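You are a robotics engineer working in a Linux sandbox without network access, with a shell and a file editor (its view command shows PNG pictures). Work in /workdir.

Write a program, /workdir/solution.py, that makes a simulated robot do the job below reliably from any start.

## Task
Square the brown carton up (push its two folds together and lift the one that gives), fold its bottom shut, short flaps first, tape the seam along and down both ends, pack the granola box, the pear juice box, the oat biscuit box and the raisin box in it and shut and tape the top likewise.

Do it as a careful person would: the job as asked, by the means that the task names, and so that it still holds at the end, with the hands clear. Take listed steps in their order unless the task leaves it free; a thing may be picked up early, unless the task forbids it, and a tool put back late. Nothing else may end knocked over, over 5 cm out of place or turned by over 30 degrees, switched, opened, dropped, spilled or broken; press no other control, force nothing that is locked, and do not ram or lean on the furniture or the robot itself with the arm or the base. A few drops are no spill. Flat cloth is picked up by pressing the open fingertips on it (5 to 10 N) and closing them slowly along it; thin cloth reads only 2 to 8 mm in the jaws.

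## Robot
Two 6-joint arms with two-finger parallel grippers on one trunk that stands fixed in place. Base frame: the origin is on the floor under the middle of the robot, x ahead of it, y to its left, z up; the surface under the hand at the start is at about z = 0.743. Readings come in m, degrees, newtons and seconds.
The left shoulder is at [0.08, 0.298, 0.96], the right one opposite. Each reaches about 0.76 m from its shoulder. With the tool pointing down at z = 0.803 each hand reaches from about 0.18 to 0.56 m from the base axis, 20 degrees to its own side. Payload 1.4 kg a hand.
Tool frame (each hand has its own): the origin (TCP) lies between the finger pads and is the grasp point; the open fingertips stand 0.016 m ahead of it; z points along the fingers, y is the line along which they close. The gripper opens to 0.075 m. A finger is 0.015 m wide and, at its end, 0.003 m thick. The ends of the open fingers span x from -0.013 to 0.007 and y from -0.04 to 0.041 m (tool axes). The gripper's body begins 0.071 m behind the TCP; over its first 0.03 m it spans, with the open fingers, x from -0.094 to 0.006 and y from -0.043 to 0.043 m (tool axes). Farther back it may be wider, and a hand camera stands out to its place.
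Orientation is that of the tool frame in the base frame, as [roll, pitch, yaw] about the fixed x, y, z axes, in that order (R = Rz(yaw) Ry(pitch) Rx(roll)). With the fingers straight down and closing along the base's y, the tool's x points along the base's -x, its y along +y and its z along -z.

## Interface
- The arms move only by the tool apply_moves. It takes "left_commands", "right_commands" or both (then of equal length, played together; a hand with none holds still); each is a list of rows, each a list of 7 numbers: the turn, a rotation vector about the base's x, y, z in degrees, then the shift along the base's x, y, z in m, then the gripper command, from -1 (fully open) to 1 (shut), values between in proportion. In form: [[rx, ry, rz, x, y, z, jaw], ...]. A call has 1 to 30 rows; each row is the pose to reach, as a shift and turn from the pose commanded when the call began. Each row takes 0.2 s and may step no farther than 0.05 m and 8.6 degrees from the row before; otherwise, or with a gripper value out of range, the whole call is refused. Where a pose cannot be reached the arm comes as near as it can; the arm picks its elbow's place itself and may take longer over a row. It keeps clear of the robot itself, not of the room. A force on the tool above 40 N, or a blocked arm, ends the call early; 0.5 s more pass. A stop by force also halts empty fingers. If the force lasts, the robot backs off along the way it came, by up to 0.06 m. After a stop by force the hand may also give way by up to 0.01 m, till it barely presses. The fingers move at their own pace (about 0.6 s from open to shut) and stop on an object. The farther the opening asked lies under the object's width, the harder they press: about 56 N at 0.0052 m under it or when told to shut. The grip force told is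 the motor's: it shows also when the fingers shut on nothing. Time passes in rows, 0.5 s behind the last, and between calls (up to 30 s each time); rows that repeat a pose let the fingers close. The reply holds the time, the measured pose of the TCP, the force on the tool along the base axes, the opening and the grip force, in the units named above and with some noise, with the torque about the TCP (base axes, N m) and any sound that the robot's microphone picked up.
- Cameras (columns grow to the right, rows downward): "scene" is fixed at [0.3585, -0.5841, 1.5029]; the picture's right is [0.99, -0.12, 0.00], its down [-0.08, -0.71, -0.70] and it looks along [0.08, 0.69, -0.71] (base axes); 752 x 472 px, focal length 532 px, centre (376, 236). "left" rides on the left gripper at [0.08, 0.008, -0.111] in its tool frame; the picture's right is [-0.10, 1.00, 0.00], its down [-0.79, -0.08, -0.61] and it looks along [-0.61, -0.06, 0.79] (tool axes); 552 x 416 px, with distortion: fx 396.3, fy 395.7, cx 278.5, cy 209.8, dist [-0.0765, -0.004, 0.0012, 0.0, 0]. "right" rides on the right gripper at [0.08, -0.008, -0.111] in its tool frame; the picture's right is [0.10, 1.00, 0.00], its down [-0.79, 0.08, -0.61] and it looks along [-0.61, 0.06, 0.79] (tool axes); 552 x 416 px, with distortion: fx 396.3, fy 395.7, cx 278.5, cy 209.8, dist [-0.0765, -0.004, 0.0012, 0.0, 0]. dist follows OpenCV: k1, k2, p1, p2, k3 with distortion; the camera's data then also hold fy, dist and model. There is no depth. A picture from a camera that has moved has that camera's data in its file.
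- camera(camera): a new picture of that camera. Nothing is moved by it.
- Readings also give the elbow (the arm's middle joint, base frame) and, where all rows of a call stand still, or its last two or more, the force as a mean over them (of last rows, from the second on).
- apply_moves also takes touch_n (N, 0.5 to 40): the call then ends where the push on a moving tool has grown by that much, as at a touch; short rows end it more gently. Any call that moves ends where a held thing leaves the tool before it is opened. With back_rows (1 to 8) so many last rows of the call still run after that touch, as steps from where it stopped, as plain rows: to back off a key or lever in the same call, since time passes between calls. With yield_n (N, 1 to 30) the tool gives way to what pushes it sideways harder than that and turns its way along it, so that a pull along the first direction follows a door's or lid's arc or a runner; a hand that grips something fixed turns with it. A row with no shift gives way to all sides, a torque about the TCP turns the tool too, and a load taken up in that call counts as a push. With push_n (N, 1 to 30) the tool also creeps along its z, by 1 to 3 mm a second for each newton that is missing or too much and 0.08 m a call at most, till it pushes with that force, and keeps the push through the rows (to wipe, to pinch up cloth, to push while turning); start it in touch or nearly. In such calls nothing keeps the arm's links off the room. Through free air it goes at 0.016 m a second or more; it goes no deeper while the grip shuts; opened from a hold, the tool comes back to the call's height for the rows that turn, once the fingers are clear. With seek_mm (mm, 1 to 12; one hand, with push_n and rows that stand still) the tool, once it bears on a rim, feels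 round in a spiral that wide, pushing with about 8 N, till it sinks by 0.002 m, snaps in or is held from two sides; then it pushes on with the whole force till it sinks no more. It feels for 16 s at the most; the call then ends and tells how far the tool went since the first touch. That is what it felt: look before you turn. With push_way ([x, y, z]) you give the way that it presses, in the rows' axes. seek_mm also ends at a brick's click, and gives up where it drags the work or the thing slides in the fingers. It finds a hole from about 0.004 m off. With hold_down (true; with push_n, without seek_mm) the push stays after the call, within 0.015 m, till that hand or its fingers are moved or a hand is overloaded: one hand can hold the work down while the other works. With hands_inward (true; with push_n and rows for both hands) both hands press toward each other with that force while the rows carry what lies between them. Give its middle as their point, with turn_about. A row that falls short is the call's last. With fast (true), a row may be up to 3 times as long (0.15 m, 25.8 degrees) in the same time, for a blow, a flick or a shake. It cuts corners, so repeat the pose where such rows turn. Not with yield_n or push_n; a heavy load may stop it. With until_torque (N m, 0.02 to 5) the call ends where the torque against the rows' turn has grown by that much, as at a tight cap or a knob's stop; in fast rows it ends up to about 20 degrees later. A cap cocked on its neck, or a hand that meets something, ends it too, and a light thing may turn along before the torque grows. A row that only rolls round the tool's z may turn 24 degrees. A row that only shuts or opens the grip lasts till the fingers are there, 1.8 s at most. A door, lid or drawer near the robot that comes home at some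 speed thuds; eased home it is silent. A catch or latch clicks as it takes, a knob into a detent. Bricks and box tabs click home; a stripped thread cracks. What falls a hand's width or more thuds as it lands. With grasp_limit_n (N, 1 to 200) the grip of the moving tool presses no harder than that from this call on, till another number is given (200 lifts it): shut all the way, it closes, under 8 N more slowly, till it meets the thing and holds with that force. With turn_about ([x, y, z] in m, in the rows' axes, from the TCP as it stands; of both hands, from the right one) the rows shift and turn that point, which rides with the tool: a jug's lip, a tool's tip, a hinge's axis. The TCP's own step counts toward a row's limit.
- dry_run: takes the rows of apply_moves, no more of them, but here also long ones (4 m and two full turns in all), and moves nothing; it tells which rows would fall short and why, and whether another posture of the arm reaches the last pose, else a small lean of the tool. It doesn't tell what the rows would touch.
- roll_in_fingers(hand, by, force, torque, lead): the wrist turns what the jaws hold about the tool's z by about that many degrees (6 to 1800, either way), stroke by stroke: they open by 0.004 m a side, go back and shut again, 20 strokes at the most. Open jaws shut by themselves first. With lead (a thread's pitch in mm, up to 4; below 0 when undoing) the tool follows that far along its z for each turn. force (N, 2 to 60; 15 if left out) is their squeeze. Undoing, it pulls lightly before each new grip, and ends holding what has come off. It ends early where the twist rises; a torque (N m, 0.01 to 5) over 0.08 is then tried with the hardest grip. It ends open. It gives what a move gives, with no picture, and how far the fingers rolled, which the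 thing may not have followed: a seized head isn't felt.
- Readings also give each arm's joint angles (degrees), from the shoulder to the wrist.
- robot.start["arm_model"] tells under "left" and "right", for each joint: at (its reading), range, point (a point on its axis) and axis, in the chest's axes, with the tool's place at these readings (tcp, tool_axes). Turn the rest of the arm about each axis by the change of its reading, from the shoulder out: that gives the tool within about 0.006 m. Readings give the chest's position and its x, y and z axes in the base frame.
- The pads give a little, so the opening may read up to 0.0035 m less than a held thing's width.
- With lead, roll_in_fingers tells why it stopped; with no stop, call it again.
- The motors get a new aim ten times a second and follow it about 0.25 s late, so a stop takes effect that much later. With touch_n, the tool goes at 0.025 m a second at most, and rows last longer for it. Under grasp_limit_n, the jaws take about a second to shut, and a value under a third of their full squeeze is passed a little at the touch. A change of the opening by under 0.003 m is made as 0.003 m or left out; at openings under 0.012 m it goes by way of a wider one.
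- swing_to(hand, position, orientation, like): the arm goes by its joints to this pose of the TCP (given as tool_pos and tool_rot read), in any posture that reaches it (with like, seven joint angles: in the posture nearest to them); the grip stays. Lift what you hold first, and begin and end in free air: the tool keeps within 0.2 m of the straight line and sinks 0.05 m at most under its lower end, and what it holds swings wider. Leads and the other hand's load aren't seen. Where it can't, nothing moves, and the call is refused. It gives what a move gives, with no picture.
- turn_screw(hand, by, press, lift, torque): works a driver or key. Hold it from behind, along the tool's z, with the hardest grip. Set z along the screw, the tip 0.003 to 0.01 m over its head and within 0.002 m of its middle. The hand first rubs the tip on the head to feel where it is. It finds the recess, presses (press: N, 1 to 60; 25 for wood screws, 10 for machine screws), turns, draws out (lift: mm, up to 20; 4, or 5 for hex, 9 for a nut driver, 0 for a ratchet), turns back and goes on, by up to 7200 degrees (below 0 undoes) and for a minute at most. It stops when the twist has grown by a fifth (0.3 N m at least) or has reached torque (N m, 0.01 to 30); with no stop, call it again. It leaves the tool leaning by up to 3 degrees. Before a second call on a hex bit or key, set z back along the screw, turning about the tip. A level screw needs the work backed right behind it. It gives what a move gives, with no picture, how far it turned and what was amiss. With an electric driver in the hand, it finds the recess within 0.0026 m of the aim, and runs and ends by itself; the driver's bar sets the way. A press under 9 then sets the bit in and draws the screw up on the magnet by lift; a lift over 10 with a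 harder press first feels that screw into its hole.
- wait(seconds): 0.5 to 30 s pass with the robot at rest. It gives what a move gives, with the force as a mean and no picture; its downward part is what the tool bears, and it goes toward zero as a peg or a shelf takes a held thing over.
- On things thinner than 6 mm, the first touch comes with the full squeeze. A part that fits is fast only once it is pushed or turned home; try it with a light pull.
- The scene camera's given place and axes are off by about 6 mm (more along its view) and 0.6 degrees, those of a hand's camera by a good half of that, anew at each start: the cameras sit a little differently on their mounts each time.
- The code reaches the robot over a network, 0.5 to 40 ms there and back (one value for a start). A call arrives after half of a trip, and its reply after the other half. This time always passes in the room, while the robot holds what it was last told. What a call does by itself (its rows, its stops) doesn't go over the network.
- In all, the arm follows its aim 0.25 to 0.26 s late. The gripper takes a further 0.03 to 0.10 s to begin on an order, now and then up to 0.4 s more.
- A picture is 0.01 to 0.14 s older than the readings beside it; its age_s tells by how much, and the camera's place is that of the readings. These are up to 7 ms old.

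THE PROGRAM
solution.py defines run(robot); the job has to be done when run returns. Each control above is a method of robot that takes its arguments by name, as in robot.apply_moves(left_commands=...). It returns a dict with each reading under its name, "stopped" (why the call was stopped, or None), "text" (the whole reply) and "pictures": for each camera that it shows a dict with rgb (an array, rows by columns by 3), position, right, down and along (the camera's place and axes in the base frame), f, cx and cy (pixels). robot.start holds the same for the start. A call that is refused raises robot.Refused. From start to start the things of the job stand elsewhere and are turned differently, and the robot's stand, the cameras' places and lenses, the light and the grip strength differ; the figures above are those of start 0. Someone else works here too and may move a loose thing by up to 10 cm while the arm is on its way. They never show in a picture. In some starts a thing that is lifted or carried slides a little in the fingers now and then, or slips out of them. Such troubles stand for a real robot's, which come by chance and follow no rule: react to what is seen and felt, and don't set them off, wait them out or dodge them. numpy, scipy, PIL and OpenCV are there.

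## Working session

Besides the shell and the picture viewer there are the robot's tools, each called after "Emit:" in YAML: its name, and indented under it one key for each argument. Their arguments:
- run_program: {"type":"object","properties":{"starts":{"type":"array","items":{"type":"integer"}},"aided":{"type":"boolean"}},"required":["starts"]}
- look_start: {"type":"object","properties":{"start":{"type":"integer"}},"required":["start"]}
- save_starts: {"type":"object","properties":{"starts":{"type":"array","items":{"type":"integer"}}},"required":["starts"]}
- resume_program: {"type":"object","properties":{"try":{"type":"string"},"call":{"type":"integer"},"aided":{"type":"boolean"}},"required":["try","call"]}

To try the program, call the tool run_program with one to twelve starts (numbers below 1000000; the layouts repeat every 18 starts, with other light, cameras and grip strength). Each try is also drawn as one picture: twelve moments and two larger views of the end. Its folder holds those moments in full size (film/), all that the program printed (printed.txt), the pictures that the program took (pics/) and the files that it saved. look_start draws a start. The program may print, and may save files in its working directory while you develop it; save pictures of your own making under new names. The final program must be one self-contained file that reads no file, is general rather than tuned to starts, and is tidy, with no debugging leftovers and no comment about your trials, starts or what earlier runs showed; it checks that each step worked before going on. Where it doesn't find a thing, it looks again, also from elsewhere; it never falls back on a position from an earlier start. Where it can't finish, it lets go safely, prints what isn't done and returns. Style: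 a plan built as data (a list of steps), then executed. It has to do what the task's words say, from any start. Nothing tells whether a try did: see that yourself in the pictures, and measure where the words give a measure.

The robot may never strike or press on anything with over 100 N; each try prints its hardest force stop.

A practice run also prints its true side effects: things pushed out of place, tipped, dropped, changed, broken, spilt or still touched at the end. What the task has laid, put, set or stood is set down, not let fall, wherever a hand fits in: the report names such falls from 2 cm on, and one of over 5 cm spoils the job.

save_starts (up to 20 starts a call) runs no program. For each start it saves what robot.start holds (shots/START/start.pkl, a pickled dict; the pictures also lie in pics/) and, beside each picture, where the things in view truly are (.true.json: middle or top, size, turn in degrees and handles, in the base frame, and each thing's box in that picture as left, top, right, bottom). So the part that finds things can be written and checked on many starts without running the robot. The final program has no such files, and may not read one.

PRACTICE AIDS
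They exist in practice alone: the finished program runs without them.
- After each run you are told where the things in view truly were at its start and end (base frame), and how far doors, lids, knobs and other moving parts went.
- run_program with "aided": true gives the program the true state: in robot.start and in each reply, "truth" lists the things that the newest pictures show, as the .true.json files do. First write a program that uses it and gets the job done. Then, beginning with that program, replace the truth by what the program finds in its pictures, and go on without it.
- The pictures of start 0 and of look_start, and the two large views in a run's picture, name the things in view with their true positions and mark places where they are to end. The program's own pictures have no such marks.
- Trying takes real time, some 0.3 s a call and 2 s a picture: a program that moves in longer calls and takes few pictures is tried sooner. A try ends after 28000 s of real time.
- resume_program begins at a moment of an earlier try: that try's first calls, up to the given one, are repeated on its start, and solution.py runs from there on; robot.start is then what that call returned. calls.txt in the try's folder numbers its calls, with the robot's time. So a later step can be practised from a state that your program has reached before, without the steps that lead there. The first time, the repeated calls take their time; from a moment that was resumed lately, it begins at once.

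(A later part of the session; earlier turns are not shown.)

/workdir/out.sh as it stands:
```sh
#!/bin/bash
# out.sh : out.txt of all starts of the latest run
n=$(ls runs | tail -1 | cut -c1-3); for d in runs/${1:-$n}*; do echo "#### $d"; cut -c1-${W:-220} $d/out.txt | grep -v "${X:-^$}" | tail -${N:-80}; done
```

```bash
cd /workdir && ./out.sh; cat src/y_plan.py; cat src/n_pack.py
```

```text
#### runs/071_start14
   peek#100 t=689 | err [-7. -9.  2.] 1 wall 89.6 bt=2 lt=14 rt=54
       [ 9.9 11.  69.9] l at [84. -4.  2.] miss [ 5. -3. -0.] F [-11.4  -0.1  -0.7] | r at [-83.   1.  73.] miss [-11.   4.   4.] F [ 21.5   0.3 -15.9]
   peek#102 t=690 | err [-7. -9.  2.] 1 wall 89.6 bt=2 lt=14 rt=54
       [ 9.8 11.  69.8] l at [84. -4.  2.] miss [ 5. -3. -0.] F [-11.4  -0.1  -0.7] | r at [-83.   1.  73.] miss [-11.   4.   4.] F [ 21.6   0.3 -16. ]
   peek#104 t=691 | err [-7. -9.  2.] 1 wall 89.6 bt=2 lt=14 rt=54
       [ 9.8 11.  69.8] l at [84. -4.  2.] miss [ 5. -3. -0.] F [-11.4  -0.1  -0.7] | r at [-83.   1.  73.] miss [-11.   4.   4.] F [ 21.3   0.2 -15.6]
fold the long top flaps: the near flap does not fold
   see#107 t=704 [ 0.471 -0.122] yaw 50 skew 1 n3 f2 l17 r54 sup 0.58/123 | err [-4. -3.  2.] -1 wall 89.6 lt=14 rt=54
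  > choose_station (0.47 -0.12 50) -> (0.45 -0.15 48) spare 0.005
  > plan_shift (0.47 -0.12 50) -> (0.45 -0.15 48)
   see#110 t=722 [ 0.454 -0.15 ] yaw 51 skew 0 n2 f1 l16 r54 sup 0.58/140 | err [-1. -2.  2.] -1 wall 89.6 fb=90 lb=90 lt=14 rb=90 rt=54
  > choose_station (0.45 -0.15 51) -> (0.45 -0.15 48) spare 0.005
  > choose_station (0.45 -0.15 51) -> (0.45 -0.15 48) spare 0.005
  > plan_shift (0.45 -0.15 51) -> (0.45 -0.15 48)
   see#113 t=739 [ 0.453 -0.152] yaw 52 skew 0 n2 f1 l16 r54 sup 0.56/140 | err [-2. -3.  2.] -0 wall 89.6 fb=90 lb=90 lt=14 rb=90 rt=54
  > plan_shift (0.45 -0.15 52) -> (0.45 -0.15 48)
   see#116 t=756 [ 0.453 -0.151] yaw 52 skew 0 n2 f1 l15 r55 sup 0.58/140 | err [-1. -2.  2.] -0 wall 89.6 fb=90 lb=90 lt=14 rb=90 rt=54
  > plan_shift (0.45 -0.15 52) -> (0.45 -0.15 48)
   see#119 t=773 [ 0.453 -0.151] yaw 52 skew 0 n2 f1 l16 r54 sup 0.58/142 | err [-1. -2.  2.] -1 wall 89.6 fb=90 lb=90 lt=14 rb=90 rt=54
  > plan_shift (0.45 -0.15 52) -> (0.45 -0.15 48)
   see#122 t=790 [ 0.453 -0.152] yaw 52 skew 0 n2 f1 l15 r54 sup 0.58/141 | err [-1. -2.  2.] -1 wall 89.6 fb=90 lb=90 lt=14 rb=90 rt=54
  > plan_shift (0.45 -0.15 52) -> (0.45 -0.15 48)
   see#125 t=806 [ 0.453 -0.152] yaw 52 skew 0 n2 f1 l15 r55 sup 0.59/144 | err [-1. -2.  2.] -1 wall 89.6 fb=90 lb=90 lt=14 rb=90 rt=54
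fold the long top flaps: the carton does not stay where it is slid
   see#128 t=814 [ 0.454 -0.152] yaw 52 skew 0 n2 f1 l15 r55 sup 0.59/141 | err [-0. -3.  2.] -0 wall 89.6 fb=90 lb=90 lt=14 rb=90 rt=54
  > choose_station (0.45 -0.15 52) -> (0.45 -0.15 48) spare 0.005
  > choose_station (0.45 -0.15 52) -> (0.45 -0.15 48) spare 0.005
  > plan_shift (0.45 -0.15 52) -> (0.45 -0.15 48)
   see#131 t=835 [ 0.452 -0.152] yaw 52 skew 0 n2 f1 l15 r55 sup 0.58/141 | err [-1. -2.  2.] -0 wall 89.6 fb=90 lb=90 lt=14 rb=90 rt=54
  > choose_station (0.45 -0.15 52) -> (0.45 -0.15 48) spare 0.005
  > plan_shift (0.45 -0.15 52) -> (0.45 -0.15 48)
   see#134 t=852 [ 0.451 -0.153] yaw 52 skew 0 n2 f1 l16 r55 sup 0.58/141 | err [-2. -3.  2.] -0 wall 89.6 fb=90 lb=90 lt=14 rb=90 rt=54
  > plan_shift (0.45 -0.15 52) -> (0.45 -0.15 48)
   see#137 t=869 [ 0.451 -0.152] yaw 52 skew 0 n2 f1 l15 r55 sup 0.60/142 | err [-2. -2.  2.] -0 wall 89.6 fb=90 lb=90 lt=14 rb=90 rt=54
  > plan_shift (0.45 -0.15 52) -> (0.45 -0.15 48)
   see#140 t=886 [ 0.452 -0.153] yaw 52 skew 0 n2 f2 l15 r55 sup 0.60/144 | err [-1. -2.  2.] -0 wall 89.6 fb=90 lb=90 lt=14 rb=90 rt=54
  > plan_shift (0.45 -0.15 52) -> (0.45 -0.15 48)
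   see#143 t=904 [ 0.452 -0.153] yaw 52 skew 0 n2 f2 l15 r55 sup 0.59/142 | err [-1. -2.  2.] 0 wall 89.6 fb=90 lb=90 lt=14 rb=90 rt=54
  > plan_shift (0.45 -0.15 52) -> (0.45 -0.15 48)
   see#146 t=920 [ 0.451 -0.153] yaw 52 skew 0 n2 f1 l15 r55 sup 0.59/141 | err [-2. -3.  2.] -0 wall 89.6 fb=90 lb=90 lt=14 rb=90 rt=54
fold the long top flaps: the carton does not stay where it is slid
   see#149 t=927 [ 0.452 -0.153] yaw 52 skew 0 n2 f1 l15 r55 sup 0.59/141 | err [-1. -2.  2.] -0 wall 89.6 fb=90 lb=90 lt=14 rb=90 rt=54
  > choose_station (0.45 -0.15 52) -> (0.45 -0.15 48) spare 0.005
  > choose_station (0.45 -0.15 52) -> (0.45 -0.15 48) spare 0.005
  > plan_shift (0.45 -0.15 52) -> (0.45 -0.15 48)
   see#152 t=948 [ 0.451 -0.154] yaw 52 skew 0 n2 f1 l15 r55 sup 0.59/141 | err [-2. -4.  2.] -0 wall 89.6 fb=90 lb=90 lt=14 rb=90 rt=54
  > plan_shift (0.45 -0.15 52) -> (0.45 -0.15 48)
   see#155 t=964 [ 0.452 -0.153] yaw 52 skew 0 n2 f1 l15 r55 sup 0.59/143 | err [-1. -2.  2.] -0 wall 89.6 fb=90 lb=90 lt=14 rb=90 rt=54
  > plan_shift (0.45 -0.15 52) -> (0.45 -0.15 48)
   see#158 t=980 [ 0.451 -0.153] yaw 52 skew 0 n2 f1 l15 r55 sup 0.60/140 | err [-1. -2.  2.] -0 wall 89.6 fb=90 lb=90 lt=14 rb=90 rt=54
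  > choose_station (0.45 -0.15 52) -> (0.45 -0.15 48) spare 0.005
  > plan_shift (0.45 -0.15 52) -> (0.45 -0.15 48)
   see#161 t=997 [ 0.451 -0.154] yaw 52 skew 0 n2 f1 l15 r55 sup 0.57/139 | err [-2. -3.  2.] -0 wall 89.6 fb=90 lb=90 lt=14 rb=90 rt=54
  > plan_shift (0.45 -0.15 52) -> (0.45 -0.15 48)
   see#164 t=1014 [ 0.451 -0.154] yaw 52 skew 0 n2 f1 l15 r55 sup 0.58/141 | err [-1. -3.  2.] -0 wall 89.6 fb=90 lb=90 lt=14 rb=90 rt=54
  > plan_shift (0.45 -0.15 52) -> (0.45 -0.15 48)
   see#167 t=1030 [ 0.451 -0.153] yaw 52 skew 0 n2 f1 l15 r55 sup 0.59/141 | err [-1. -2.  2.] -0 wall 89.6 fb=90 lb=90 lt=14 rb=90 rt=54
  > plan_shift (0.45 -0.15 52) -> (0.45 -0.15 48)
   see#170 t=1048 [ 0.45  -0.154] yaw 52 skew 0 n1 f2 l16 r55 sup 0.58/142 | err [-2. -3.  2.] -0 wall 89.6 fb=90 lb=90 lt=14 rb=90 rt=54
  > plan_shift (0.45 -0.15 52) -> (0.45 -0.15 48)
   see#173 t=1064 [ 0.452 -0.153] yaw 51 skew 1 n3 f0 l16 r54 sup 0.57/145 | err [ 0. -3.  2.] -1 wall 89.6 fb=90 lb=90 lt=14 rb=90 rt=54
fold the long top flaps: the carton does not stay where it is slid
   see#176 t=1072 [ 0.45  -0.152] yaw 52 skew 0 n2 f2 l16 r55 sup 0.59/142 | err [-1. -2.  2.] -1 wall 89.6 fb=90 lb=90 lt=14 rb=90 rt=54
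  > choose_station (0.45 -0.15 52) -> (0.45 -0.15 48) spare 0.005
  > choose_station (0.45 -0.15 52) -> (0.45 -0.15 48) spare 0.005
  > choose_station (0.45 -0.15 52) -> (0.45 -0.15 48) spare 0.005
  > plan_shift (0.45 -0.15 52) -> (0.45 -0.15 48)
   see#179 t=1092 [ 0.451 -0.153] yaw 52 skew 0 n2 f1 l15 r55 sup 0.59/143 | err [-1. -2.  2.] -0 wall 89.6 fb=90 lb=90 lt=14 rb=90 rt=54
  > plan_shift (0.45 -0.15 52) -> (0.45 -0.15 48)
   see#182 t=1108 [ 0.451 -0.152] yaw 52 skew 0 n2 f1 l15 r54 sup 0.59/146 | err [-1. -2.  2.] -0 wall 89.6 fb=90 lb=90 lt=14 rb=90 rt=54
  > plan_shift (0.45 -0.15 52) -> (0.45 -0.15 48)
   see#185 t=1125 [ 0.452 -0.153] yaw 51 skew 1 n3 f0 l16 r54 sup 0.57/143 | err [-0. -3.  2.] -1 wall 89.6 fb=90 lb=90 lt=14 rb=90 rt=54
  > plan_shift (0.45 -0.15 51) -> (0.45 -0.15 48)
   see#188 t=1142 [ 0.452 -0.153] yaw 51 skew 1 n3 f0 l15 r54 sup 0.58/147 | err [ 1. -3.  2.] -1 wall 89.5 fb=90 lb=90 lt=14 rb=90 rt=54
  > plan_shift (0.45 -0.15 51) -> (0.45 -0.15 48)
   see#191 t=1159 [ 0.45  -0.152] yaw 52 skew 0 n2 f1 l16 r54 sup 0.59/143 | err [-1. -2.  2.] -0 wall 89.5 fb=90 lb=90 lt=14 rb=90 rt=54
fold the long top flaps: the carton does not stay where it is slid
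   see#194 t=1166 [ 0.451 -0.152] yaw 52 skew 0 n2 f1 l15 r55 sup 0.59/144 | err [-0. -2.  2.] -0 wall 89.5 fb=90 lb=90 lt=14 rb=90 rt=54
GAVE UP (Failed) at longs2
== mark end 1166.3 cpu 54


# ---------------------------------------------------------------- the plan

ATTEMPTS = 5


def back_off(bench, hand):
    """Draw a hand out of whatever it is at, always toward more room."""
    robot = bench.robot
    obstacles = bench.surroundings(*bench.held) + (bench.carton.blocks(solid=False) if bench.carton else [])
    aims = [robot.aim(hand).shifted(ZERO)]
    ways = unit(vec(*combinations((-1, 0, 1), (-1, 0, 1), (0.1, 1))))
    for _ in range(8):
        options = aims[-1].shifted(0.025 * ways)
        spare = robot.comfort(hand, [(options, obstacles, robot.arms[OTHER[hand]].q)])
        best = np.argmax(spare + 0.01 * ways @ (UP - options.R[:, 2]) - (robot.arms[hand].joints(options)[1] < 0))
        if robot.arms[hand].joints(options[best])[1] < 0:
            break
        aims.append(options[best])
        if spare[best] > 0.055:
            break
    robot.relax(hand)
    robot.move(step=0.012, **{hand: aims})


def recover(bench):
    """After a mishap: draw back, put down what is still held, and find what has moved."""
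    for hand in SIDE:
        back_off(bench, hand)
    for name, (hand, grasp) in list(bench.held.items()):
        if sits_in_jaws(bench, hand, name):
            put_down(bench, hand, grasp, bench.things[name])
        else:
            let_go(bench, name)
            bench.search(name)
    if bench.carton:
        bench.look(flaps=() if bench.carton.tip else WALLS)


def look_round(bench):
    bench.survey()


def clear_hands(bench):
    bench.robot.travel(bench.obstacles(), FULL_OPENING, **{hand: bench.resting(hand) for hand in SIDE})


PLAN = [('look the table over', look_round),
        ('square the carton up', square_up),
        ('stand it up, bottom uppermost', stand_up),
        ('fold the short bottom flaps', fold_short_flaps),
        ('fold the long bottom flaps', fold_long_flaps),
        ('tape the bottom', tape_seam),
        ('turn the carton over', turn_over),
        *(('pack a box', pack_a_box) for _ in BOXES),
        ('fold the short top flaps', fold_short_flaps),
        ('fold the long top flaps', fold_long_flaps),
        ('tape the top', tape_seam),
        ('put the tape gun back', put_gun_back),
        ('draw the hands clear', clear_hands)]


def works(bench, what, action):
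    try:
        action(bench)
    except (Failed, bench.robot.api.Refused) as mishap:
        print(f'{what}: {mishap}')
        return False
    return True


def carry_out(bench, what, action):
    for _ in range(ATTEMPTS):
        if works(bench, what, action):
            return True
        if not any(works(bench, 'recover', recover) for _ in range(3)):
            break
    return False


def run(robot):
    bench = Bench(robot)
    for i, step in enumerate(PLAN):
        if not carry_out(bench, *step):
            works(bench, *PLAN[-1])
            print('Not done:', '; '.join(what for what, _ in PLAN[i:-1]))
            return


# ---------------------------------------------------------------- turning the carton over and packing it

def pivot_hold(bench, carton):
    """The room to spare and the hands' aims for tipping the carton on by 90 degrees.

    It hangs between two shut fingertips, off its middle so that its weight helps. Only nearly level fingers hold it.
    """
    shares = np.linspace(0, 1, 9)
    path = [replace(carton, place=carton.place + 0.008 * sin(180 * k) * UP, tip=carton.tip + 90 * k) for k in shares]
    x, z = (0.066, 0.0) if carton.tip < -90 else (0.01, 0.042)
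    cone, dip, roll = combinations(range(-20, 36, 5), (0, 8), range(-90, 31, 30))
    stages, least = [{} for _ in path], min(map(bench.free_round, (path[0], path[-1])))
    for hand, side in SIDE.items():
        aims = [Aim(c.at(x, side * (LENGTH + CARD) / 2, z),
                    slant(c.yaw - side * (90 - cone), dip, -side * (roll + min(60, 120 * k))), -side * c.R[:, 1])
                for c, k in zip(path, shares)]
        tests = aims[::2] + [aim.shifted(-0.03 * aim.force) for aim in (aims[0], aims[-1])]
        spare = bench.robot.comfort(hand, [(aim, bench.surroundings()) for aim in tests], 0.0)
        best = np.argmax(np.minimum(spare, ENOUGH) - (np.abs(cone) + dip) / 30000)
        least = min(least, spare[best])
        for stage, aim in zip(stages, aims):
            stage[hand] = aim[best]
    return least, stages


def turn_over(bench):
    """Turn the carton from its open end onto its taped bottom."""
    robot = bench.robot
    if not bench.carton.based:
        bench.carton = Carton(bench.carton.place, bench.carton.yaw, tip=-180.0, skew=0.0, based=True)
    while bench.carton.tip < 0:
        bring_carton(bench, (0.44, -0.04, 0), lambda *case: pivot_hold(*case)[0])
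        start, stages = bench.carton, pivot_hold(bench, bench.carton)[1]
        robot.travel(bench.obstacles(), 0.0, **each(stages[0], lambda aim: aim.shifted(-0.03 * aim.force)))
        robot.settle(*SIDE)
        held = [each(stage, lambda aim: replace(aim, force=9 * aim.force)) for stage in stages]
        robot.follow([stages[0], held[0]], step=0.005, rest=2)
        robot.follow(held[1:-1], step=0.015, turn=6, rest=0)
        bench.carton = replace(start, tip=start.tip + 90)
        robot.follow(held[-1:], step=0.005, rest=2)
        peek(bench, 'scene')
        robot.follow([stages[-1], each(stages[-1], lambda aim: aim.shifted(-0.03 * aim.force))], step=0.012)
        bench.look(guesses=[bench.carton, start])
        if bench.carton.tip == start.tip:
            raise Failed('the carton has not turned')


SLOTS = [(1, -1), (-1, -1), (1, 1), (-1, 1)]          # the corners of the carton's floor, in the order of filling
SWINGS = (0, -12, -24)                                # how the hand may lean across the carton as it comes in


def in_slot(name, slot):
    """A box in a corner of the carton, in the carton's axes."""
    row, end = slot
    return Thing(name, vec(0.005 + 0.037 * row, end * (SIZE[name][0] / 2 + 0.011), 1.5 * CARD - HEIGHT / 2), 90 * end)


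def on_table(carton, packed):
    return Thing(packed.name, carton.at(*packed.place), carton.yaw + packed.yaw)


def way_in(carton, box, grasp, swing):
    """Aims that lower a box down the middle of the carton and then bring it into its corner, tilted a little."""
    x, y, _ = box.place
    tilt, aims = 1 if x < 0 else -18, []
    for across, back, rise, lean in ((0, 0.012, HEIGHT + FLAP + 0.02, swing), (0, 0.01, 0.13, swing / 2 - 4),
                                     (0, 0.006, 0.06, -9), (x, 0.003, 0.05, tilt), (x, 0, 0.026 * abs(sin(tilt)), tilt)):
        R = carton.R @ Ry(lean) @ Rz(box.yaw)
        place = carton.at(across, y - np.sign(y) * back, box.place[2] + rise)
        aims.append(Aim(place + turned(R, grasp.p), R @ grasp.R, point=ZERO))
    return aims


def ease_of_packing(bench, carton, box):
    """The room to spare on the way in, for each swing and each grasp."""
    inside = carton.blocks(solid=False) + [replace(on_table(carton, other).blocks()[0], touchable=True)
                                           for other in bench.packed.values()]
    return np.array([bench.robot.comfort('left', [(aim, inside) for aim in way_in(carton, box, box_grasps(box.name), swing)], 0.06)
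                     for swing in SWINGS])


def room_to_pack(bench, carton):
    bench, spare = bench.imagined(), []
    for slot in SLOTS[len(bench.packed):]:
        box = in_slot(BOXES[0], slot)
        spare.append(ease_of_packing(bench, carton, box).max())
        bench.packed = {**bench.packed, slot: box}
        if spare[-1] < 0:
            break
    return 2 * min(spare)


def pack_a_box(bench):
    """Pack whichever box is the easiest to take."""
    robot = bench.robot
    bring_carton(bench, (0.41, -0.03, -40), room_to_pack)
    carton, slot = bench.carton, SLOTS[len(bench.packed)]
    inside = {box.name: ease_of_packing(bench, carton, in_slot(box.name, slot)) for box in bench.loose_boxes()}

    def best_grasp(*boxes):
        ways = [way for box in boxes for way in both_ways(box)]
        spare = np.array([np.minimum(ease_of_grasps(bench, way), inside[way.name]) for way in ways])
        awkward = (np.abs(SWINGS)[:, None] + np.abs(BOX_LEAN - 30) - 400 * BOX_OFFSET) / 30000
        way, swing, grasp = np.unravel_index(np.argmax(spare - awkward), spare.shape)
        return (ways[way], box_grasps(ways[way].name)[grasp], SWINGS[swing]) if spare.max() > 0.003 else None

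    if not best_grasp(*bench.loose_boxes()):
        move_box(bench, bench.loose_boxes()[0].name, best_grasp)
    box, grasp, swing = best_grasp(*bench.loose_boxes())
    bench.things[box.name] = box
    pick_up(bench, 'left', box.name, grasp)
    goal = in_slot(box.name, slot)
    way = way_in(carton, goal, grasp, swing)
    robot.travel(bench.surroundings(box.name) + carton.blocks(solid=False), pace=0.8, left=way[0])
    robot.settle('left')
    peek(bench, 'scene', 'left')
    robot.move(step=0.015, turn=4, left=way[1:-1])
    robot.settle('left')
    peek(bench, 'scene', 'left')
    robot.move(step=0.008, rest=2, left=way[-1])
    peek(bench, 'scene', 'left'); print('     ', box.name, grasp.p, to_rotvec(grasp.R), swing, (robot.place('left') - way[-1].p) @ carton.R * 1000)
    if norm(robot.place('left') - way[-1].p) > 0.018:
        raise Failed(f'the {box.name} does not reach the floor of the carton')
    bench.packed[box.name] = goal
    del bench.things[box.name]
    let_go(bench, box.name, SIZE[box.name][1] + 0.009)
    robot.move(step=0.02, left=way[-2::-1])
    peek(bench, 'left'); packed_report(bench)
    bench.look()
```

View /workdir/runs/071_start14/film.png

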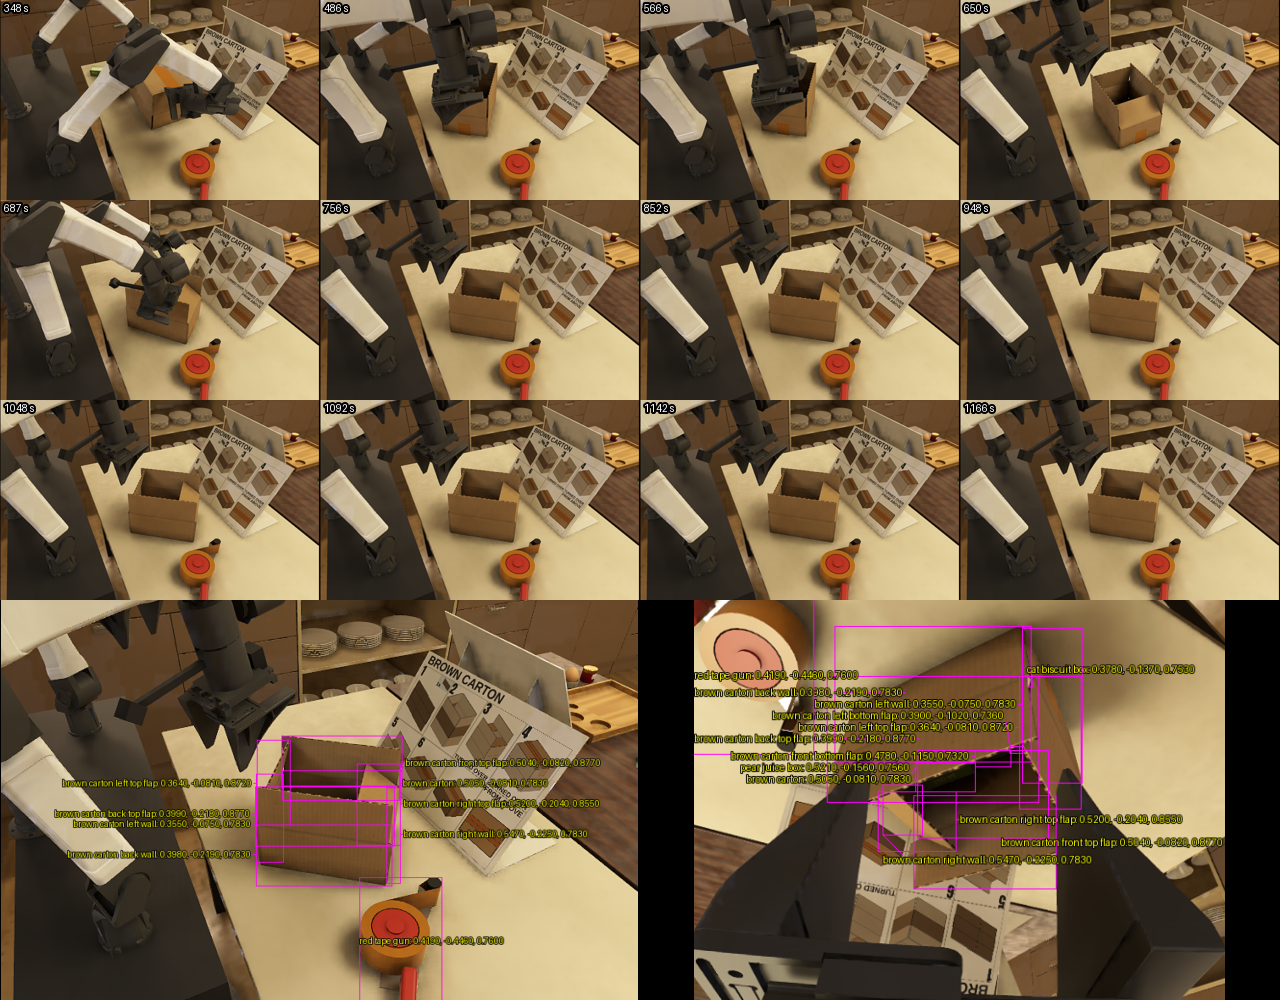

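```bash
cd /workdir && cut -c1-200 runs/071_start14/out.txt | head -125 | grep -v "^       \["; cat src/i_fold.py
```

```text
  > choose_station (0.47 -0.06 0) -> (0.41 -0.07 -40) spare 0.015
  > plan_shift (0.47 -0.06 0) -> (0.41 -0.07 -40)
   see#3 t=422 [ 0.418 -0.081] yaw -37 skew -0 n2 f1 l3 r3 sup 0.60/164 | err [-3. -1.  2.] -1 wall 90.0 bb=90 fb=90 rb=90
  > pick_up pear juice box (0.31 0.31 327) off 0.015 dip 55
   locate pear juice box 13 0.91 28
   spot pear juice box gran -2,-4,-0 | pear 1,-0,0 | oat  -2,-8,-2 | rais -1,-6,-3 | tape -1,-0,0 | leaf -3,-4,0 | z 2
   peek#7 t=443 | err [-3. -1.  2.] -1 wall 90.0 bb=90 fb=90 lb=90 rb=90
   peek#9 t=447 | err [-3. -1.  2.] -1 wall 90.0 bb=90 fb=90 lb=90 rb=90
   peek#11 t=449 | err [-3. -1.  2.] -1 wall 90.0 bb=90 fb=90 lb=90 rb=90
      pear juice box [0.015 0.    0.028] [  0. 145.   0.] -12 [ 2.765 -0.47  -1.032]
   peek#12 t=454 | err [-3. -1.  2.] -0 wall 90.0 bb=90 fb=90 lb=90 rb=90
     packed: pear [ 38. -51. -29.] yaw -1 tilt 0 |
   see#15 t=458 [ 0.419 -0.081] yaw -37 skew 0 n2 f1 l3 r3 sup 0.59/162 | err [-3. -1.  2.] -0 wall 90.0 bb=90 fb=90 lb=90 rb=90
== mark pack1 457.6 cpu 4
  > choose_station (0.42 -0.08 -37) -> (0.42 -0.08 -37) spare 0.016
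  > pick_up granola box (0.36 0.13 25) off 0.000 dip 60
   locate granola box 13 0.91 27
   spot granola box gran 1,-4,-0 | oat  -2,-8,-2 | rais -1,-6,-3 | tape -1,-0,0 | leaf -3,-4,0 | z -5
   peek#19 t=482 | err [-3. -1.  2.] -0 wall 90.0 bb=90 fb=90 lb=90 rb=90
   peek#21 t=486 | err [-3. -1.  2.] -0 wall 90.0 bb=90 fb=90 lb=90 rb=90
   peek#23 t=488 | err [-3. -1.  2.] -1 wall 90.0 bb=90 fb=90 lb=90 rb=90
      granola box [0.    0.    0.028] [  0. 150.   0.] -12 [ 5.6   -2.15  -1.718]
   peek#24 t=493 | err [ 1. -4.  2.] -1 wall 90.0 bb=90 fb=90 lb=90 rb=90
     packed: gran [-33. -55. -29.] yaw 0 tilt 0 |
   see#27 t=497 [ 0.415 -0.078] yaw -37 skew 0 n2 f1 l2 r3 sup 0.60/157 | err [-3. -1.  2.] -1 wall 90.0 bb=90 fb=90 lb=90 rb=90
== mark pack2 496.6 cpu 6
  > choose_station (0.41 -0.08 -37) -> (0.41 -0.08 -37) spare 0.015
  > pick_up raisin box (0.52 0.27 90) off -0.015 dip 80
   locate raisin box 7 0.88 21
   spot raisin box oat  -2,-8,-2 | rais 0,-0,-1 | tape -1,-0,0 | leaf -3,-4,0 | z -5
   peek#31 t=517 | err [-3. -1.  2.] -1 wall 90.0 bb=90 fb=90 lb=90 rb=90
   peek#33 t=522 | err [-3. -1.  2.] -1 wall 90.0 bb=90 fb=90 lb=90 rb=90
   peek#35 t=524 | err [-3. -1.  2.] -1 wall 90.0 bb=90 fb=90 lb=90 rb=90
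      raisin box [-0.015  0.     0.021] [  0. 170.   0.] -12 [-4.889  0.555 -4.875]
   peek#36 t=529 | err [-3. -1.  2.] -1 wall 90.0 bb=90 fb=90 lb=90 rb=90
     packed: rais [ 31.  48. -35.] yaw -1 tilt 0 |
   see#39 t=532 [ 0.416 -0.078] yaw -37 skew 0 n1 f1 l2 r3 sup 0.58/165 | err [-2. -1.  2.] -1 wall 90.0 bb=90 fb=90 lb=90 rb=90
== mark pack3 532.2 cpu 6
  > choose_station (0.42 -0.08 -37) -> (0.42 -0.08 -37) spare 0.016
   locate oat biscuit box 7 0.84 33
   spot oat biscuit box oat  2,-1,-1 | tape -1,-0,0 | leaf -3,-4,0 | z -5
   locate oat biscuit box 7 0.89 29
   spot oat biscuit box oat  0,1,-0 | tape -1,-0,0 | leaf -3,-4,0 | z -5
  > drag_box oat biscuit box (0.60 0.20 81) -> (0.56 0.27 84)
  > pick_up oat biscuit box (0.56 0.27 84) off 0.000 dip 55
   locate oat biscuit box 7 0.94 27
   spot oat biscuit box oat  -1,-2,-1 | tape -1,-0,0 | leaf -3,-4,0 | z -5
   peek#47 t=562 | err [-2. -1.  2.] -1 wall 90.0 bb=90 fb=90 lb=90 rb=90
   peek#49 t=566 | err [-2. -1.  2.] -1 wall 90.0 bb=90 fb=90 lb=90 rb=90
   peek#51 t=569 | err [-2. -1.  2.] -1 wall 90.0 bb=90 fb=90 lb=90 rb=90
      oat biscuit box [0.    0.    0.022] [  0. 145.   0.] -24 [-0.009  0.495 -1.018]
   peek#52 t=574 | err [ 0. -4.  2.] -1 wall 90.0 bb=90 fb=90 lb=90 rb=90
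     packed: rais [ 29.  47. -35.] yaw -1 tilt 0 |
   see#55 t=577 [ 0.414 -0.076] yaw -36 skew 0 n1 f1 l2 r3 sup 0.56/151 | err [-2. -2.  2.] -1 wall 90.0 bb=90 fb=90 lb=90 rb=90
== mark pack4 577.3 cpu 8
  > choose_station (0.41 -0.08 -36) -> (0.43 -0.06 0) spare 0.051
  > plan_shift (0.41 -0.08 -36) -> (0.43 -0.06 0)
   see#58 t=599 [ 0.42 -0.06] yaw -5 skew -0 n2 f1 l1 r3 sup 0.57/149 | err [-3. -3.  2.] -0 wall 90.0 bb=90 fb=90 lb=90 rb=90
   peek#59 t=609 | err [-35.  25.   2.] 4 wall 90.0 bt=3 fb=90 lb=90 lt=32 rt=94
   peek#62 t=612 | err [-97.  61.  -6.] 29 wall 89.7 bt=3 fb=90 lb=90 lt=32 rt=97
   peek#65 t=616 | err [-105.   64.   -8.] 31 wall 89.6 bt=3 lb=90 lt=32 rt=85
   see#68 t=627 [ 0.42  -0.181] yaw -48 skew 1 n-0 f1 l15 r52 sup 0.60/129 | err [-2. -2.  2.] -0 wall 89.6 fb=90 lb=90 lt=14 rb=90 rt=54
== mark shorts2 627.0 cpu 12
  > choose_station (0.42 -0.18 -48) -> (0.45 -0.15 48) spare 0.005
  > plan_shift (0.42 -0.18 -48) -> (0.45 -0.15 14)
   see#71 t=650 [ 0.449 -0.145] yaw 1 skew 1 n0 f1 l15 r55 sup 0.55/137 | err [-2.  1.  2.] -0 wall 89.6 fb=90 lb=90 lt=14 rb=90 rt=54
  > plan_shift (0.45 -0.14 1) -> (0.45 -0.15 48)
   see#74 t=667 [ 0.444 -0.15 ] yaw 42 skew 1 n-1 f1 l16 r54 sup 0.62/131 | err [-3. -3.  2.] -1 wall 89.6 lb=90 lt=14 rt=54
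   peek#76 t=677 | err [-1. -1.  2.] -2 wall 89.6 bt=2 lt=14 rt=54
   peek#78 t=678 | err [-5. -5.  2.] -0 wall 89.6 bt=2 lt=14 rt=54
   peek#80 t=679 | err [-6. -7.  2.] 1 wall 89.6 bt=2 lt=14 rt=54
   peek#82 t=680 | err [-7. -8.  2.] 1 wall 89.6 bt=2 lt=14 rt=54
   peek#84 t=681 | err [-7. -8.  2.] 1 wall 89.6 bt=2 lt=14 rt=54
   peek#86 t=682 | err [-7. -8.  2.] 1 wall 89.6 bt=2 lt=14 rt=54
   peek#88 t=683 | err [-7. -9.  2.] 1 wall 89.6 bt=2 lt=14 rt=54
   peek#90 t=684 | err [-7. -9.  2.] 1 wall 89.6 bt=2 lt=14 rt=54
   peek#92 t=685 | err [-7. -9.  2.] 1 wall 89.6 bt=2 lt=14 rt=54
   peek#94 t=686 | err [-7. -9.  2.] 1 wall 89.6 bt=2 lt=14 rt=54
   peek#96 t=687 | err [-7. -9.  2.] 1 wall 89.6 bt=2 lt=14 rt=54
   peek#98 t=688 | err [-7. -9.  2.] 1 wall 89.6 bt=2 lt=14 rt=54
   peek#100 t=689 | err [-7. -9.  2.] 1 wall 89.6 bt=2 lt=14 rt=54
   peek#102 t=690 | err [-7. -9.  2.] 1 wall 89.6 bt=2 lt=14 rt=54
   peek#104 t=691 | err [-7. -9.  2.] 1 wall 89.6 bt=2 lt=14 rt=54
fold the long top flaps: the near flap does not fold
   see#107 t=704 [ 0.471 -0.122] yaw 50 skew 1 n3 f2 l17 r54 sup 0.58/123 | err [-4. -3.  2.] -1 wall 89.6 lt=14 rt=54
  > choose_station (0.47 -0.12 50) -> (0.45 -0.15 48) spare 0.005
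  > plan_shift (0.47 -0.12 50) -> (0.45 -0.15 48)
   see#110 t=722 [ 0.454 -0.15 ] yaw 51 skew 0 n2 f1 l16 r54 sup 0.58/140 | err [-1. -2.  2.] -1 wall 89.6 fb=90 lb=90 lt=14 rb=90 rt=54
  > choose_station (0.45 -0.15 51) -> (0.45 -0.15 48) spare 0.005
  > choose_station (0.45 -0.15 51) -> (0.45 -0.15 48) spare 0.005
  > plan_shift (0.45 -0.15 51) -> (0.45 -0.15 48)
   see#113 t=739 [ 0.453 -0.152] yaw 52 skew 0 n2 f1 l16 r54 sup 0.56/140 | err [-2. -3.  2.] -0 wall 89.6 fb=90 lb=90 lt=14 rb=90 rt=54
  > plan_shift (0.45 -0.15 52) -> (0.45 -0.15 48)
   see#116 t=756 [ 0.453 -0.151] yaw 52 skew 0 n2 f1 l15 r55 sup 0.58/140 | err [-1. -2.  2.] -0 wall 89.6 fb=90 lb=90 lt=14 rb=90 rt=54
  > plan_shift (0.45 -0.15 52) -> (0.45 -0.15 48)
   see#119 t=773 [ 0.453 -0.151] yaw 52 skew 0 n2 f1 l16 r54 sup 0.58/142 | err [-1. -2.  2.] -1 wall 89.6 fb=90 lb=90 lt=14 rb=90 rt=54
  > plan_shift (0.45 -0.15 52) -> (0.45 -0.15 48)
   see#122 t=790 [ 0.453 -0.152] yaw 52 skew 0 n2 f1 l15 r54 sup 0.58/141 | err [-1. -2.  2.] -1 wall 89.6 fb=90 lb=90 lt=14 rb=90 rt=54
  > plan_shift (0.45 -0.15 52) -> (0.45 -0.15 48)
   see#125 t=806 [ 0.453 -0.152] yaw 52 skew 0 n2 f1 l15 r55 sup 0.59/144 | err [-1. -2.  2.] -1 wall 89.6 fb=90 lb=90 lt=14 rb=90 rt=54
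fold the long top flaps: the carton does not stay where it is slid
   see#128 t=814 [ 0.454 -0.152] yaw 52 skew 0 n2 f1 l15 r55 sup 0.59/141 | err [-0. -3.  2.] -0 wall 89.6 fb=90 lb=90 lt=14 rb=90 rt=54
  > choose_station (0.45 -0.15 52) -> (0.45 -0.15 48) spare 0.005
  > choose_station (0.45 -0.15 52) -> (0.45 -0.15 48) spare 0.005
  > plan_shift (0.45 -0.15 52) -> (0.45 -0.15 48)
   see#131 t=835 [ 0.452 -0.152] yaw 52 skew 0 n2 f1 l15 r55 sup 0.58/141 | err [-1. -2.  2.] -0 wall 89.6 fb=90 lb=90 lt=14 rb=90 rt=54
  > choose_station (0.45 -0.15 52) -> (0.45 -0.15 48) spare 0.005
  > plan_shift (0.45 -0.15 52) -> (0.45 -0.15 48)
   see#134 t=852 [ 0.451 -0.153] yaw 52 skew 0 n2 f1 l16 r55 sup 0.58/141 | err [-2. -3.  2.] -0 wall 89.6 fb=90 lb=90 lt=14 rb=90 rt=54
  > plan_shift (0.45 -0.15 52) -> (0.45 -0.15 48)


# ---------------------------------------------------------------- folding the flaps

TAPING_PLACE = (0.45, -0.15, 48)


def astride(carton, angle, roll, force=0.0, gap=0.003):
    """Both open hands astride the near long flap, the inner finger of each on a short flap."""
    stage = {}
    for hand, side in SIDE.items():
        spot, normal = carton.on_flap(hand, angle, 0.066 - 0.017 * np.clip(angle / 100, 0, 1), -0.033)
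        stage[hand] = Aim(spot + gap * normal, Rz(carton.yaw) @ slant(-68 * side, 27, -roll * side),
                          -force * normal, vec(-0.003, side * (FULL_OPENING / 2 + 0.002), 0.014))
    return stage


def room_for_short_flaps(bench, carton):
    stages = [astride(carton, 0, 20, gap=0.045), *(astride(carton, *angles) for angles in ((0, 20), (54, 28), (108, 35), (114, 85))),
              each(astride(carton, 95, 85), lambda aim: aim.shifted(-0.1 * aim.R[:, 2]))]
    return min(bench.robot.comfort(hand, [(stage[hand], bench.surroundings()) for stage in stages], FULL_OPENING)[0] for hand in SIDE)


def fold_short_flaps(bench):
    """Fold both short flaps in; then roll the hands, so that the near long flap comes over and keeps them down."""
    bring_carton(bench, (0.43, -0.06, 0), room_for_short_flaps)
    robot, carton = bench.robot, bench.carton
    start = min(0, carton.flaps['left'], carton.flaps['right'])
    robot.travel(bench.obstacles(), FULL_OPENING, **astride(carton, start, 20, gap=0.045))
    robot.move(step=0.015, rest=0, **astride(carton, start, 20, gap=0.012))
    robot.follow([astride(carton, angle, 20 + max(0, angle) / 7, 4 if angle < 20 else 5) for angle in np.linspace(start, 108, 7)],
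                 step=0.01)
    peek(bench, 'scene')
    robot.follow([astride(carton, angle, roll, 7) for angle, roll in ((108, 50), (110, 70), (114, 85))], step=0.01, turn=5)
    peek(bench, 'scene', 'left', 'right')
    robot.grip(left=0.04, right=0.04)
    robot.wait(2.5)
    peek(bench, 'scene', 'left', 'right')
    robot.grip(left=FULL_OPENING, right=FULL_OPENING)
    held = astride(carton, 95, 85)
    robot.follow([held, each(held, lambda aim: aim.shifted(-0.1 * aim.R[:, 2]))], step=0.012)
    bench.carton = carton.folded(left=86.0, right=86.0, near=28.0)
    bench.look((0.015, 5, 2, 10), flaps=WALLS)


def on_long_flap(carton, name, tool, angle, radius=0.074, force=0.0, gap=0.0):
    spot, normal = carton.on_flap(name, angle, radius)
    return replace(tool, p=spot + (0.002 + gap) * normal, force=-force * normal)


def long_flap_tools(bench, carton):
    """The room to spare and each hand's posture: shut left fingertips on the far side, open right ones on the near.

    The upper right finger pushes the near flap down, and the lower one ends up in front of the near wall.
    """
    swivel, dip, roll = combinations(range(-75, 76, 15), range(15, 66, 10), range(-90, 91, 30))
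    aside, steep = combinations(range(-20, 21, 10), (52, 58, 64))
    choices = {'left': (Aim(ZERO, slant(carton.yaw + 180 + swivel, dip, roll)), np.abs(swivel) + np.abs(dip - 35)),
               'right': (Aim(ZERO, slant(carton.yaw + aside, steep, 90), point=TIP + 0.039 * EY), np.abs(aside) + np.abs(steep - 58))}
    tools, least, other = {}, 1.0, None
    for hand, name in (('right', 'near'), ('left', 'far')):
        candidates, awkward = choices[hand]
        tests = [(on_long_flap(carton, name, candidates, angle, radius),
                  bench.surroundings() + carton.folded(near=angle, far=angle).blocks(), other)
                 for angle, radius in ((0, 0.0 if hand == 'left' else 0.074), (0, 0.074), (50, 0.074), (90, 0.06))]
        spare = bench.robot.comfort(hand, tests, FULL_OPENING * (hand == 'right'))
        best = np.argmax(np.minimum(spare, 1.5 * ENOUGH) - awkward / 30000)
        tools[hand], least, other = candidates[best], min(least, spare[best]), bench.robot.arms[hand].joints(tests[-1][0][best])[0]
    return least, tools


def fold_against(bench, hand, name, tool, brace):
    """Fold a long flap, pushing harder where it sticks, while the other hand takes up the push at the aim `brace`."""
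    robot, carton, other = bench.robot, bench.carton, OTHER[hand]
    crease, outward = carton.on_flap(name, 0, 0)
    angle, radius, force, slid = carton.flaps[name], 0.074, 4.5, ZERO
    for _ in range(15):
        aim = on_long_flap(carton, name, tool, angle + 10 + angle / 12, radius, force)
        robot.move(step=0.008, **{hand: aim.shifted(slid, aim.force), other: replace(brace, force=brace.force - aim.force * LEVEL)})
        slid = ((robot.place(other) - brace.p) @ outward) * outward
        tip = robot.place(hand) - crease - slid
        gained = angle_of(tip[2], -tip @ outward) - angle
        angle, force = angle + gained, np.clip(force + (8 - gained) / 4, 4, 11)
        radius = np.clip(radius + 0.7 * (0.072 - math.hypot(tip[2], tip @ outward)), 0.062, 0.082)
        peek(bench, 'scene', 'left'); tips(bench, angle, force, radius * 1000)
        if angle > 58:
            bench.carton = replace(carton, place=carton.place + slid).folded(**{name: 50.0})
            return bench.carton
    raise Failed(f'the {name} flap does not fold')


def room_to_close(bench, carton):
    spare = room_to_tape(bench, carton)
    return spare if spare < 0 else min(spare, long_flap_tools(bench, carton)[0])


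def fold_long_flaps(bench):
    """Fold the near long flap, which keeps the short ones out of the way of the far one; then crease both."""
    bring_carton(bench, TAPING_PLACE, room_to_close)
    robot, carton = bench.robot, bench.carton
    tools = long_flap_tools(bench, carton)[1]

    def near(*where, **how):
        return on_long_flap(bench.carton, 'near', tools['right'], *where, **how)

    def far(*where, **how):
        return on_long_flap(bench.carton, 'far', tools['left'], *where, **how)

    robot.grip(left=0.0, right=FULL_OPENING)
    robot.travel(bench.obstacles(), left=far(0, 0, gap=0.03), right=near(carton.flaps['near'], gap=0.03))
    robot.move(step=0.012, left=far(0, 0, gap=0.01), right=near(carton.flaps['near'], gap=0.012))
    robot.settle(*SIDE)
    fold_against(bench, 'right', 'near', tools['right'], far(0, 0))
    robot.move(step=0.008, rest=0, right=near(90, 0.056, 10), left=far(0, 0, gap=0.006))
    robot.move(step=0.015, right=near(90, 0.064, 10), left=[far(0, 0.02, gap=0.015), far(carton.flaps['far'], gap=0.012)])
    robot.settle('left')
    peek(bench, 'scene', 'left'); tips(bench)
    fold_against(bench, 'left', 'far', tools['left'], robot.aim('right'))
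    robot.move(step=0.008, rest=15, left=far(90, 0.066, 9), right=near(90, 0.06, 9))
    peek(bench, 'scene', 'left', 'right'); tips(bench)
    robot.relax(*SIDE)
    robot.follow([{'left': far(angle, 0.068), 'right': near(angle, 0.058)} for angle in range(90, 10, -15)])
    bench.carton = bench.carton.folded(left=88.0, right=88.0)
    bench.look((0.015, 5, 2, 8), flaps=LONG_FLAPS)
```

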